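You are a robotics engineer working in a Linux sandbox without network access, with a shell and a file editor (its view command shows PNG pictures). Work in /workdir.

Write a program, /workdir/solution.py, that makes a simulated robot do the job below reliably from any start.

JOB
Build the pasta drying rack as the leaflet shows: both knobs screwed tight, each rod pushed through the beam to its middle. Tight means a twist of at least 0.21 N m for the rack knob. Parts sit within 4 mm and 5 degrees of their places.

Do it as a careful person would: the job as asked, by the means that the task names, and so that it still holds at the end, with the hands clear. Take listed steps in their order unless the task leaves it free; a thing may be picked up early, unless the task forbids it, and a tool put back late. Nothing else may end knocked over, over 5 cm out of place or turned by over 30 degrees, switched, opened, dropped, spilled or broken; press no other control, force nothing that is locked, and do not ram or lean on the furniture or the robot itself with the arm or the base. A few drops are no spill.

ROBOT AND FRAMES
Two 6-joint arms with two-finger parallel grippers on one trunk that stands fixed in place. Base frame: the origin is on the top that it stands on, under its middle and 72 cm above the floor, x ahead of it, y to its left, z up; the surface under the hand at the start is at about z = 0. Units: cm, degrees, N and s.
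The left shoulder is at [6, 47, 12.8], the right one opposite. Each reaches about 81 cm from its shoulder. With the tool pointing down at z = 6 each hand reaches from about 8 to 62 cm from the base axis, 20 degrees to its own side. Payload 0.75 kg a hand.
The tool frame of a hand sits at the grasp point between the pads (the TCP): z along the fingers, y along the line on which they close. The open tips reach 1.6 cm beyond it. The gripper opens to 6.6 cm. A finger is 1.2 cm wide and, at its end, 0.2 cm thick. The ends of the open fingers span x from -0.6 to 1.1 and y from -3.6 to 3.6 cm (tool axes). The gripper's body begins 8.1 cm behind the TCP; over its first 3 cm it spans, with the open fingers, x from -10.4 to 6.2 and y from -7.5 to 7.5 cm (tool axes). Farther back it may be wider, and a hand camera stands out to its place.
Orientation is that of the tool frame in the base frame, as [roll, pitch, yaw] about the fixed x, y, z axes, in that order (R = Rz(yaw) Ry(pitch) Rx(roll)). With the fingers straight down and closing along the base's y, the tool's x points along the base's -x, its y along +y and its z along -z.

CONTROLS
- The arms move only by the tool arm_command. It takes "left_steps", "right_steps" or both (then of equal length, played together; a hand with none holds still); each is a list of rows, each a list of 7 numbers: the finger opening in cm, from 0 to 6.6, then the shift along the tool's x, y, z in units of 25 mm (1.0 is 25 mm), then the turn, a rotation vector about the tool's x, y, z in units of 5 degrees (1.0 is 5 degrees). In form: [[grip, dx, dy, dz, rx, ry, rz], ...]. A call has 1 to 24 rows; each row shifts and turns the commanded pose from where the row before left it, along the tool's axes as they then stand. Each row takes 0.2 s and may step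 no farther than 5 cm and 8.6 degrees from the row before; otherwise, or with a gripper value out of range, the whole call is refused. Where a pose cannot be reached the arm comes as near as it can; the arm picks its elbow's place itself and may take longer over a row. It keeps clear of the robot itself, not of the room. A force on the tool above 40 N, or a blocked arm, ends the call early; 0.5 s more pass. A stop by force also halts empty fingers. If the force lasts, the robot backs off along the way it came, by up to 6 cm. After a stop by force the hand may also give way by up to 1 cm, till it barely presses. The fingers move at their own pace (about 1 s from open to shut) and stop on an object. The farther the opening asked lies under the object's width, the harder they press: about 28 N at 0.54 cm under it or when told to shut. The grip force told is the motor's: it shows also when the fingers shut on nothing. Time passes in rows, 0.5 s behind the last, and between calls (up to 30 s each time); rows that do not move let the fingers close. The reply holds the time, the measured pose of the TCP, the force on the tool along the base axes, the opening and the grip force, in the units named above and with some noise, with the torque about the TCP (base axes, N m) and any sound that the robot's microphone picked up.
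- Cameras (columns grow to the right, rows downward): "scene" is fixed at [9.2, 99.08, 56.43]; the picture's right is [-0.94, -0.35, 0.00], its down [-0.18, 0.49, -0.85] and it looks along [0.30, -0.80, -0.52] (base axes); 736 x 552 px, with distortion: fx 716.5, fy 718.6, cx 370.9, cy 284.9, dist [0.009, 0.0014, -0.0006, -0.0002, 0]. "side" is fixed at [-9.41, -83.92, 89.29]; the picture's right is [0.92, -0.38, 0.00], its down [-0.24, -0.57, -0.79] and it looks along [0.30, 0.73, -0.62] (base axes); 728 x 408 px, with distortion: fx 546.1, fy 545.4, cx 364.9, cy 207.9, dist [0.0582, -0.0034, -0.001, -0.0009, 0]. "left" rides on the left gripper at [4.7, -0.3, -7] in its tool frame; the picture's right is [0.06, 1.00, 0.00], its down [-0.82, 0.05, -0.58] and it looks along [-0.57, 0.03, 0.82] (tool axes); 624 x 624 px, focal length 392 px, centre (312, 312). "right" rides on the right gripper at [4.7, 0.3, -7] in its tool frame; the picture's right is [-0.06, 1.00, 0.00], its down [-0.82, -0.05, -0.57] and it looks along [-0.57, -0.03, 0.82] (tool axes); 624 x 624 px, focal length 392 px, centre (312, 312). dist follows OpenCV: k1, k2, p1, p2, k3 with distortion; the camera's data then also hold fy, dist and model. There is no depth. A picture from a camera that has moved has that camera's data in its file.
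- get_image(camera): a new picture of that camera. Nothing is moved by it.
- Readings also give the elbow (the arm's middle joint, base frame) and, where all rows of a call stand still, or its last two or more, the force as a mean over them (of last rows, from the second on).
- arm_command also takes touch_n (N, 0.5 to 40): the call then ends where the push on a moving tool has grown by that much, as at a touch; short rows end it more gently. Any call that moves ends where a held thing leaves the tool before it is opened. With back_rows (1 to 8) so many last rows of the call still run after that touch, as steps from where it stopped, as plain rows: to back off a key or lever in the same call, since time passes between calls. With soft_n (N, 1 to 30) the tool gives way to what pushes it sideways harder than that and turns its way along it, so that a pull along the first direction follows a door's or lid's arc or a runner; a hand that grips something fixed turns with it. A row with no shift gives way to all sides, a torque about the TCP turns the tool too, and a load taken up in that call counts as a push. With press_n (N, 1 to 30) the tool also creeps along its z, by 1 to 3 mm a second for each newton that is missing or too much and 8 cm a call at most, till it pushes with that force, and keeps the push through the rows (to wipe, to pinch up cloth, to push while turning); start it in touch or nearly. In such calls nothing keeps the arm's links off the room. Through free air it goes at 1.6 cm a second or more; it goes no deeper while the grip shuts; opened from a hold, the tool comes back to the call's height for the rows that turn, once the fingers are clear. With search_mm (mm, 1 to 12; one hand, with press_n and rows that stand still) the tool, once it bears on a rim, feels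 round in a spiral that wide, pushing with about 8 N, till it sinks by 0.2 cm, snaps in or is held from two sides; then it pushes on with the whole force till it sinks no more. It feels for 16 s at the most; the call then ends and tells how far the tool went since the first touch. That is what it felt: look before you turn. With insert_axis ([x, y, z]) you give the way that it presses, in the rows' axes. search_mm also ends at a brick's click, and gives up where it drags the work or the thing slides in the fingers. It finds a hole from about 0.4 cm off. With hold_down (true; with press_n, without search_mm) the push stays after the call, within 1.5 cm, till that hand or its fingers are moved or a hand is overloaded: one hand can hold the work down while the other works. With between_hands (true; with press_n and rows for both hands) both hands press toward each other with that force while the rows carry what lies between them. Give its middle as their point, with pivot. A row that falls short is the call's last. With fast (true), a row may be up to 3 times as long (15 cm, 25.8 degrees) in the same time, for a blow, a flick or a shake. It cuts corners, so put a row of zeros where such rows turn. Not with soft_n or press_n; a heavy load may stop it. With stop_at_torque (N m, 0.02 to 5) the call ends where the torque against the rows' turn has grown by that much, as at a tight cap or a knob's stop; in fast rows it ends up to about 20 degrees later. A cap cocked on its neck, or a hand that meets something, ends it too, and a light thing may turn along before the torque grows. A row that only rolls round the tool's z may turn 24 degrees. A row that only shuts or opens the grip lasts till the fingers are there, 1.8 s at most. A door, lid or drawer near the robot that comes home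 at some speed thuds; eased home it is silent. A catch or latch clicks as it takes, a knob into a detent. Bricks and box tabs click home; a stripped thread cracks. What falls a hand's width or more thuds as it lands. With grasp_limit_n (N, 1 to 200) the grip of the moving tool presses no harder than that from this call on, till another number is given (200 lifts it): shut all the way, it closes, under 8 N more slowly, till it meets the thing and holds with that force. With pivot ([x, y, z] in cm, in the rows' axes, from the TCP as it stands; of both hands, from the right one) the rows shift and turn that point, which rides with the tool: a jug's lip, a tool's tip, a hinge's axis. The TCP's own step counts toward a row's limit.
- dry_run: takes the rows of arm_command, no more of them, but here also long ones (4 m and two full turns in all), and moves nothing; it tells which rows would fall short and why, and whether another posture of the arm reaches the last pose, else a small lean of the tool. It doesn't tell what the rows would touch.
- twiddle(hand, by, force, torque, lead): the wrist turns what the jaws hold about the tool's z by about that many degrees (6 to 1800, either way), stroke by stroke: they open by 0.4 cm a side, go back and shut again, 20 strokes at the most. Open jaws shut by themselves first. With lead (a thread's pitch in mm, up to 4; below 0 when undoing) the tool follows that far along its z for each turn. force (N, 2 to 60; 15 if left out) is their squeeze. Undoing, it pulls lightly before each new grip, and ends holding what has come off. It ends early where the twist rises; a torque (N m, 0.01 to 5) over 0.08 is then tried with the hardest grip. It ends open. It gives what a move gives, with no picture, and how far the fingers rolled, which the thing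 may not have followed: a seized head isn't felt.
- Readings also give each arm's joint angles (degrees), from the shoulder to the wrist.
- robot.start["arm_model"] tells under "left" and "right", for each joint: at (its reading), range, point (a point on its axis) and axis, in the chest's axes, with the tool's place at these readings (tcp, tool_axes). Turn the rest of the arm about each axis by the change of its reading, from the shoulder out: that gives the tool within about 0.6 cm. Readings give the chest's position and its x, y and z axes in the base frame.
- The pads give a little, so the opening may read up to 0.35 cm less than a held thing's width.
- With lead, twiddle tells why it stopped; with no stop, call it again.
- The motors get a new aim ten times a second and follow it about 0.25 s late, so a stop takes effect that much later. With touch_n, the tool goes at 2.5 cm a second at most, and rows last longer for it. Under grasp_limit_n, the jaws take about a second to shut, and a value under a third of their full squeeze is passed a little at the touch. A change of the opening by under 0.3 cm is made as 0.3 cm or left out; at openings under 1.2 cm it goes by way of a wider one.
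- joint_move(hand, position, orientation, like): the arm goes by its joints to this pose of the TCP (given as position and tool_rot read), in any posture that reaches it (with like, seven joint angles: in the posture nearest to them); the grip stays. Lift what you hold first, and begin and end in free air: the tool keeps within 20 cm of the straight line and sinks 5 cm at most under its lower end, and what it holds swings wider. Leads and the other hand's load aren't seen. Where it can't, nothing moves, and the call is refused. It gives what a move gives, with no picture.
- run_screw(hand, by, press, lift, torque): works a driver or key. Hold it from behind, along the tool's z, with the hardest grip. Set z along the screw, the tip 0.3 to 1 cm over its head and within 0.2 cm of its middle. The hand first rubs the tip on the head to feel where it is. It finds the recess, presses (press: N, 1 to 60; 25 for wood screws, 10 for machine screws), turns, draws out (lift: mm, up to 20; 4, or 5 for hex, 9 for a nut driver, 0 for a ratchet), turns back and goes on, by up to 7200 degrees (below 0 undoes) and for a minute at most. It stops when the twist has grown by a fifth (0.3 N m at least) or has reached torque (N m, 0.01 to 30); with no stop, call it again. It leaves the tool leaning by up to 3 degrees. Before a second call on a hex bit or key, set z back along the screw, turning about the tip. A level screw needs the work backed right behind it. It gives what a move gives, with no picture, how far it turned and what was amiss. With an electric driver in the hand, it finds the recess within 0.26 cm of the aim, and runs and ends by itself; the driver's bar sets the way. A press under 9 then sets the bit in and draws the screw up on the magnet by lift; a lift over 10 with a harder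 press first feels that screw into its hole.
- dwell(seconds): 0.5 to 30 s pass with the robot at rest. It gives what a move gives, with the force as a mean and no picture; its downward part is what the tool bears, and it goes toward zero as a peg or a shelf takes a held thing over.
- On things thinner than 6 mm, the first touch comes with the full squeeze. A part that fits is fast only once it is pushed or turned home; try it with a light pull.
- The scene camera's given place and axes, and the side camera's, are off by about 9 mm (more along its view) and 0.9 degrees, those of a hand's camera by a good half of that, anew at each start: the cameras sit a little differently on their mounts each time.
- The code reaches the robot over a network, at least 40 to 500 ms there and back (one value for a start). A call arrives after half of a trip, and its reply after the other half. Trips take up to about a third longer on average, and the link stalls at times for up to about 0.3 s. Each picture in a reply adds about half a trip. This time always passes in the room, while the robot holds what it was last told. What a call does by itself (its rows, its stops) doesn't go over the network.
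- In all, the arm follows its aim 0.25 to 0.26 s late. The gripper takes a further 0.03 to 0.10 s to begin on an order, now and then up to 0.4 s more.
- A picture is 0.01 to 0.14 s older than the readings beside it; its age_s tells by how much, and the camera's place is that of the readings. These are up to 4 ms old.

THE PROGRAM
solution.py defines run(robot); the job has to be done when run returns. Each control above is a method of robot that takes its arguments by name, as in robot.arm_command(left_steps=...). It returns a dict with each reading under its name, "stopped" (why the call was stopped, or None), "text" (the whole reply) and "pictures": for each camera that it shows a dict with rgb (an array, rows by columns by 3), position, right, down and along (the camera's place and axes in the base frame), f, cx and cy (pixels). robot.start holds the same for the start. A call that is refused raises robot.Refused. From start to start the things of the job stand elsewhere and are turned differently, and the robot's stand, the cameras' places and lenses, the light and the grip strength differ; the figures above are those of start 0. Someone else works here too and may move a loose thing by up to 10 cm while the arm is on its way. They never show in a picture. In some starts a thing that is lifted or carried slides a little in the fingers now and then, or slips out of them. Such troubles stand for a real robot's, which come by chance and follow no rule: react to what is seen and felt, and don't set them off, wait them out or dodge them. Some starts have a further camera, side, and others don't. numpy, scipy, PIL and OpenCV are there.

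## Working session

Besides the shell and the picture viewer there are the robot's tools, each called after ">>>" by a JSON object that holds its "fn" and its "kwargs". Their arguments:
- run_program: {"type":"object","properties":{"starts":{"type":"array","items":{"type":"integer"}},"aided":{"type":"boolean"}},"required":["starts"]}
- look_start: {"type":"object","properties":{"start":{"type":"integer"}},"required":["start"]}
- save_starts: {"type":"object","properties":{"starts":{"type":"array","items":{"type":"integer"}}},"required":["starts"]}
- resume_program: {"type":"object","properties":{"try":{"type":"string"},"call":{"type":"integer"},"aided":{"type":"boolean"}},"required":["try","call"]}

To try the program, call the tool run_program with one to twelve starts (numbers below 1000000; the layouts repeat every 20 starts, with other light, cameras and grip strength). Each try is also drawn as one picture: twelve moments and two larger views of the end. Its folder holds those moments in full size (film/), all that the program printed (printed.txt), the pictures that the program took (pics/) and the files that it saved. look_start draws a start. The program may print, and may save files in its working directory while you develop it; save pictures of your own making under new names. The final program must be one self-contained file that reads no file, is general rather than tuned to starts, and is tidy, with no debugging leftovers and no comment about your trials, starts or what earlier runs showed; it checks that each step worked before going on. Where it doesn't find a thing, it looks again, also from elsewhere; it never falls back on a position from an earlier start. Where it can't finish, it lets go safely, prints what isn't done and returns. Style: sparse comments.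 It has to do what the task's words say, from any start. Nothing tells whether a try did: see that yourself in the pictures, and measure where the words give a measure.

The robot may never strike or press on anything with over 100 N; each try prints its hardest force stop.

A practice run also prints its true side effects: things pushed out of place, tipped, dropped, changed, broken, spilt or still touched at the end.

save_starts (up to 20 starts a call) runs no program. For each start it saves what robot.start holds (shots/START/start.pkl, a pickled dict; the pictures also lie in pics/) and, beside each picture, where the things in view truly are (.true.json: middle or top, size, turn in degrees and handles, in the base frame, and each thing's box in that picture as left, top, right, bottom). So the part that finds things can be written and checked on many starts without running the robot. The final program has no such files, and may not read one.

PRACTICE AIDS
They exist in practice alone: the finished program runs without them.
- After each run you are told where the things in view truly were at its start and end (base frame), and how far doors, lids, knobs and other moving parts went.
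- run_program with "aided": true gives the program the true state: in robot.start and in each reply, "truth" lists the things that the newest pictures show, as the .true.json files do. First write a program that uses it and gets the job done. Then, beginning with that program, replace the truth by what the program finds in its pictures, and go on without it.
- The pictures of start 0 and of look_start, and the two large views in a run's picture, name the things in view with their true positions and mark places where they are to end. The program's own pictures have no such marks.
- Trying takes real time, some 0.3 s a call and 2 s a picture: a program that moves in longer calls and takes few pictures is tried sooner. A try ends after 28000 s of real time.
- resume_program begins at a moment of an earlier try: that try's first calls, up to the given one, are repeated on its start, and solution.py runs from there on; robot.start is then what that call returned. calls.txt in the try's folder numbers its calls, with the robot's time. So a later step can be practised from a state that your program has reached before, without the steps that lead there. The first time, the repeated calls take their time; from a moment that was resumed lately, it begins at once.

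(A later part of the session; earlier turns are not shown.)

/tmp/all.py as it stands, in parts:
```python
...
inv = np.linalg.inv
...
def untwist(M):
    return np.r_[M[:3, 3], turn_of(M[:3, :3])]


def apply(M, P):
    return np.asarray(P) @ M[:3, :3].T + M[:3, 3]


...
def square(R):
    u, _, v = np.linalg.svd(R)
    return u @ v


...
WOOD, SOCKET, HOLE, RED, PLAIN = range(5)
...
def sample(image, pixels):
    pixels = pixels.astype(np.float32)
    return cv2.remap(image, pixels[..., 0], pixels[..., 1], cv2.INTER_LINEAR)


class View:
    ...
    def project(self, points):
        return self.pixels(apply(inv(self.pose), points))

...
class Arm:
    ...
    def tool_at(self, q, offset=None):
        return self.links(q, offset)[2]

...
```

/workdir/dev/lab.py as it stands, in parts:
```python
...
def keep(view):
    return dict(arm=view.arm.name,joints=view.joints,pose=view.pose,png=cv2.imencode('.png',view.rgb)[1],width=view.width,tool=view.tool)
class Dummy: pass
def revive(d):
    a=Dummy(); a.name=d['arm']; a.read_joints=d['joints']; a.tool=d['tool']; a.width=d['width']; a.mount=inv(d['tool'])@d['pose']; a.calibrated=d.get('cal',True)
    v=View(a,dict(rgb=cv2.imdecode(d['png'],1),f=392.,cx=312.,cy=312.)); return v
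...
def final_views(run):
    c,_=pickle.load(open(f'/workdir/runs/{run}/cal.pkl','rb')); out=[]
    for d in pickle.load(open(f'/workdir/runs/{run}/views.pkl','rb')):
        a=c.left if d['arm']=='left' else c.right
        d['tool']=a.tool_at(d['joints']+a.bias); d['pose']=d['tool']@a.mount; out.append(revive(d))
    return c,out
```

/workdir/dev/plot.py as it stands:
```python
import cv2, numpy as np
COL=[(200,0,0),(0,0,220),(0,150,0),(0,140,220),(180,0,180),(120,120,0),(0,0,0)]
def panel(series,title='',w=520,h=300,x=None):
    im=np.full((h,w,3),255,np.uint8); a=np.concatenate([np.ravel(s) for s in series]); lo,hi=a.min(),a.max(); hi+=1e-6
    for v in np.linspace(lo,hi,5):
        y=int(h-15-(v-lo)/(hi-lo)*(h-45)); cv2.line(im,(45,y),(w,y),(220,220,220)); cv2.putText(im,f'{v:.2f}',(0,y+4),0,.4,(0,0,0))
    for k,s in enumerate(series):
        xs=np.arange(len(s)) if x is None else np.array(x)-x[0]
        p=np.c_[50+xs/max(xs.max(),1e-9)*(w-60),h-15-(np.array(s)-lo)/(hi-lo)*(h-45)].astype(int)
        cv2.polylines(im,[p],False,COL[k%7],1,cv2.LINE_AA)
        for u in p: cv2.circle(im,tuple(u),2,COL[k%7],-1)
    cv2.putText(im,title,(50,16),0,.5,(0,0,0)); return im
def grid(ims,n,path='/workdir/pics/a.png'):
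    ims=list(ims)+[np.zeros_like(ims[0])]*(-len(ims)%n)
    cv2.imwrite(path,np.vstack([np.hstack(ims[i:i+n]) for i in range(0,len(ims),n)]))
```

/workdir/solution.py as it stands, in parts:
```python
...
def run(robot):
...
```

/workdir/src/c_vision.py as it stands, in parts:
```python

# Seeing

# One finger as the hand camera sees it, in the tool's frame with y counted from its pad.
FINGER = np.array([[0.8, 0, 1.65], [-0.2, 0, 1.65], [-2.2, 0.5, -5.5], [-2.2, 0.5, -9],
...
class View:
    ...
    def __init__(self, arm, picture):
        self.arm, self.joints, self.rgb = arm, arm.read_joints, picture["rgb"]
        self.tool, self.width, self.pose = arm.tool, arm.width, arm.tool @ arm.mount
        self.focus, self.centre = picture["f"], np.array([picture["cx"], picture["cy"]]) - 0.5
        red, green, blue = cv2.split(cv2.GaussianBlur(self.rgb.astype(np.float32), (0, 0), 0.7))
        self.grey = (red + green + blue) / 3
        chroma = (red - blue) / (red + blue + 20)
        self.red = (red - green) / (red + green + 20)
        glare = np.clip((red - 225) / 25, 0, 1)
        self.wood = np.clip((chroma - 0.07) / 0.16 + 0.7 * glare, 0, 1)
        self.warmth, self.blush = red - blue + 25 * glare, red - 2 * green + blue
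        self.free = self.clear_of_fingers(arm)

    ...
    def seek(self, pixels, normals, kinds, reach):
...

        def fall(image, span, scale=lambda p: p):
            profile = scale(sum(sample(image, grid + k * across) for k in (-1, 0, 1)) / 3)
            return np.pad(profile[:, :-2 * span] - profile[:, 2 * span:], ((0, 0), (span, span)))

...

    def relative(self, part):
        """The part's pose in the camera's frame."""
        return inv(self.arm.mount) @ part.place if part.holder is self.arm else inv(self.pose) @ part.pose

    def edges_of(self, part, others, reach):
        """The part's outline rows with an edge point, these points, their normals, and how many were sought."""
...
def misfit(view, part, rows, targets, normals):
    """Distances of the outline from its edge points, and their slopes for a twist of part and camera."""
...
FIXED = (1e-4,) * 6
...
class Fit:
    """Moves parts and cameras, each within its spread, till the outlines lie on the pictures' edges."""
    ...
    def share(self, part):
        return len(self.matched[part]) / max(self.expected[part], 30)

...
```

View /workdir/pics/a.png

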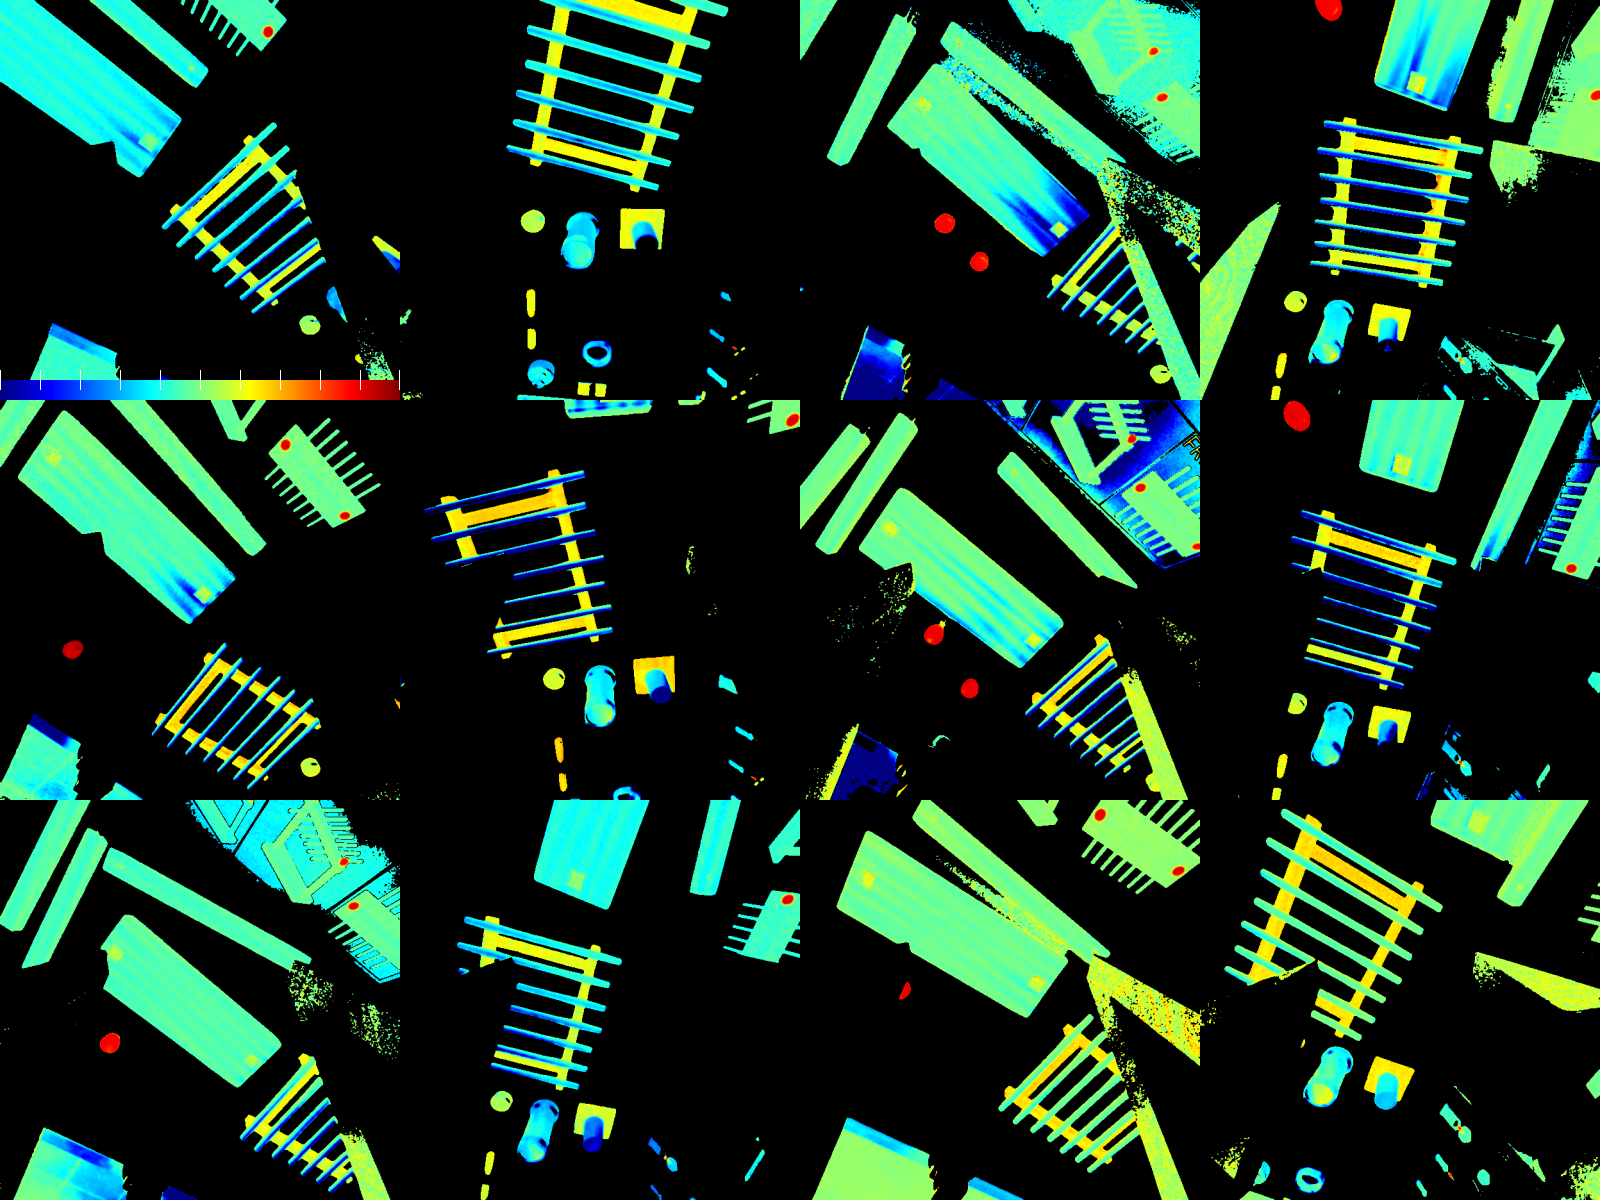

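```bash
cd /workdir; cat > dev/t22.py <<'E'
import sys,time; sys.path.insert(0,'/workdir/dev')
from lay import *
for s in (1,4,6,9,13,14):
    c,V=final_views(f'033_start{s}')
    P=apply(c.base.pose,np.random.uniform(-1,1,(400,3))*[5,12,0]+1.3*Z); Q=np.random.uniform(-1,1,(400,3))*[6,10,0]+[14,22,0]
    for arm in ('left','right'):
      for nm,PP in (('wood',P),('table',Q)):
        px=np.vstack([sample(v.rgb,v.project(PP)[None])[0][sample(v.free,v.project(PP)[None])[0]>.99] for v in V if v.arm.name==arm]).astype(float)
        r,g,b=px.T; ch=(r-b)/(r+b+20); h=(r-g)/np.maximum(r-b,1)
        print(s,arm[0],nm,*['%d:%.2f'%(lo,np.median(ch[m]))+('/%.2f'%np.median(h[m]) if nm=='wood' else '') for lo,hi in ((0,60),(60,120),(120,170),(170,210),(210,235),(235,250),(250,256)) if (m:=(r>=lo)&(r<hi)).sum()>8],end=' | ')
      print()
E
python dev/t22.py
```

```text
1 l wood 120:0.30/0.41 170:0.28/0.41 210:0.26/0.41 235:0.23/0.39 250:0.19/0.33 | 1 l table 60:-0.04 120:-0.04 170:0.51 210:0.51 | 
1 r wood 120:0.31/0.43 170:0.29/0.43 210:0.24/0.41 | 1 r table 60:-0.02 120:-0.02 170:0.55 | 
4 l wood 60:0.35/0.48 120:0.33/0.47 170:0.32/0.45 210:0.31/0.45 235:0.29/0.42 250:0.19/0.23 | 4 l table 60:0.02 120:0.02 170:0.01 | 
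4 r wood 60:0.36/0.51 120:0.35/0.49 170:0.34/0.47 210:0.32/0.47 235:0.29/0.45 250:0.23/0.37 | 4 r table 60:0.02 120:0.02 | 
6 l wood 120:0.27/0.47 170:0.25/0.45 210:0.22/0.46 235:0.20/0.42 250:0.18/0.37 | 6 l table 60:-0.07 120:-0.07 170:-0.07 210:0.41 235:0.43 250:0.26 | 
6 r wood 120:0.32/0.51 170:0.30/0.48 210:0.28/0.48 235:0.26/0.48 250:0.23/0.43 | 6 r table 60:-0.03 120:-0.03 170:-0.03 210:0.50 235:0.49 | 
9 l wood 170:0.34/0.49 210:0.32/0.49 235:0.29/0.47 250:0.28/0.45 | 9 l table 60:0.03 120:0.03 170:0.03 210:0.23 235:0.19 250:0.13 | 
9 r wood 170:0.33/0.46 210:0.30/0.45 235:0.28/0.45 250:0.26/0.43 | 9 r table 60:-0.00 120:-0.00 170:0.48 210:0.45 | 
13 l wood 120:0.34/0.48 170:0.34/0.46 210:0.32/0.46 235:0.31/0.45 250:0.30/0.45 | 13 l table 0:0.07 60:0.02 120:0.02 170:0.51 | 
13 r wood 120:0.28/0.40 170:0.26/0.39 | 13 r table 0:0.01 60:-0.04 120:0.52 | 
14 l wood 120:0.34/0.49 170:0.31/0.48 210:0.28/0.48 235:0.25/0.47 250:0.22/0.42 | 14 l table 60:0.02 120:0.02 | 
14 r wood 120:0.35/0.49 170:0.32/0.48 210:0.28/0.48 235:0.26/0.46 | 14 r table 60:0.01 120:0.01 | 
```

```bash
cd /workdir; python - <<'E'
s=open('src/c_vision.py').read()
old=s[s.index("        red, green, blue = cv2.split"):s.index("        self.free = self.clear_of_fingers")]
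new='''        self.colour = cv2.GaussianBlur(self.rgb.astype(np.float32), (0, 0), 0.7)
        red, green, blue = cv2.split(self.colour)
        self.grey, self.red = (red + green + blue) / 3, (red - green) / (red + green + 20)
        self.hue = (red - green) / np.maximum(red - blue, 1)
        warmth = (red - blue) / (red + blue + 20) + np.interp(red, [120, 200, 225, 250], [-0.13, -0.07, -0.07, 0.03])
        self.wood = (np.clip(warmth / 0.14, 0, 1) * np.clip((arm.wood_hue + 0.16 - self.hue) / 0.06, 0, 1)).astype(np.float32)
'''
s=s.replace(old,new)
old=s[s.index("        def fall(image"):s.index("    def relative(self")]
new='''        def profile(image):
            return sum(sample(image, grid + k * across) for k in (-1, 0, 1)) / 3

        def fall(values, span=3):
            return np.roll(values, span, 1) - np.roll(values, -span, 1)

        colour, wood = profile(self.colour), profile(self.wood)
        shade = fall(np.log(colour.mean(2) + 20))
        shadowed = 0.8 * np.minimum(np.abs(shade), 0.45) * np.roll(wood, 3, 1)
        coarse = np.select([kinds[:, None] == kind for kind in (WOOD, RED, PLAIN)],
                           [fall(wood) + shadowed, 2.5 * fall(profile(self.red)), 2 * np.abs(shade)], 1.5 * shade)
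        free = sample(self.free, grid) > 0.99
        free &= np.roll(free, 6, 1) & np.roll(free, -6, 1) & (np.abs(offsets) <= reach)
        rows = np.arange(len(pixels))
        k = np.argmax(coarse * free * np.exp(-0.5 * (offsets / (0.8 * reach)) ** 2), 1)
        open_view = free[:, len(offsets) // 2]
        found = open_view & free[rows, k] & (coarse[rows, k] > 0.2)
        step = fall(colour, 4)[rows, k]
        fine = np.sum(fall(colour, 2) * (step - WH * step.mean(1, keepdims=True))[:, None], 2)
        k = np.argmax(np.where(np.abs(np.arange(len(offsets)) - k[:, None]) <= 3, fine, -1e9), 1)
        k = np.clip(k, 1, len(offsets) - 2)
        before, peak, after = (fine[rows, k + d] for d in (-1, 0, 1))
        found &= (peak > before) & (peak >= after)
        return offsets[k] + 0.25 * (before - after) / np.where(found, before - 2 * peak + after, -1), found, open_view

'''
s=s.replace(old,new)
s=s.replace("# Seeing\n","# Seeing\nWH=0.7\n")
open('src/c_vision.py','w').write(s)
s=open('dev/lab.py').read()
s=s.replace("a.calibrated=d.get('cal',True)","a.calibrated=d.get('cal',True); a.wood_hue=d.get('hue',.52)")
s=s.replace("width=view.width,tool=view.tool)","width=view.width,tool=view.tool,hue=view.arm.wood_hue)")
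s=s.replace("d['tool']=a.tool_at(d['joints']+a.bias);","d.setdefault('hue',{'1':(.41,.42),'4':(.46,.48),'6':(.46,.48),'9':(.49,.46),'13':(.46,.4),'14':(.48,.48)}[run.split('start')[1]][d['arm']=='right']); d['tool']=a.tool_at(d['joints']+a.bias);")
open('dev/lab.py','w').write(s)
E
cat > dev/t23.py <<'E'
import sys,time; sys.path.insert(0,'/workdir/dev')
import lab
from lay import *
for wh in (0,.7,.9,.97):
  lab.WH=wh; out=[]
  for s in (1,4,6,9,13,14):
    c,V=final_views(f'033_start{s}'); c.base.origin=None; E=[]; S=[]; D=[]
    for v in V:
        p0=v.pose
        f=Fit([v],{c.base:FIXED,v:(1,1,1,2,2,2)},reaches=(5,3,3))
        if f.share(c.base)>.8 and len(f.matched[c.base])>120:
            r,t,n,_=v.edges_of(c.base,[],3); e=misfit(v,c.base,r,t,n)[0]; E.append(e); S.append(f.share(c.base))
            x=untwist(inv(p0)@v.pose); D.append(np.sqrt(x@inv(2*f.covariance[v]+np.diag(np.square([.01]*3+[.02]*3)))@x))
    E=np.concatenate(E); out.append('%d %.3f %.3f %.2f'%(len(S),np.median(np.abs(E)),np.mean(S),np.median(D)))
  print(wh,' | '.join(out))
E
python dev/t23.py
```

```text
0 18 0.084 0.973 1.92 | 21 0.104 0.942 1.85 | 20 0.085 0.984 1.92 | 20 0.079 0.993 1.81 | 20 0.077 0.986 1.70 | 18 0.083 0.927 1.76
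0.7 18 0.077 0.991 1.72 | 21 0.099 0.949 1.88 | 20 0.084 0.994 1.88 | 20 0.078 0.999 1.77 | 20 0.074 0.992 1.60 | 18 0.081 0.929 1.68
0.9 18 0.069 0.997 1.48 | 21 0.091 0.956 1.93 | 20 0.081 0.999 1.84 | 20 0.076 1.000 1.74 | 20 0.073 0.997 1.66 | 18 0.077 0.930 1.59
0.97 18 0.064 0.998 1.30 | 21 0.086 0.963 2.02 | 20 0.086 0.999 1.89 | 20 0.085 1.000 1.92 | 20 0.076 0.999 1.77 | 18 0.077 0.938 1.47
```

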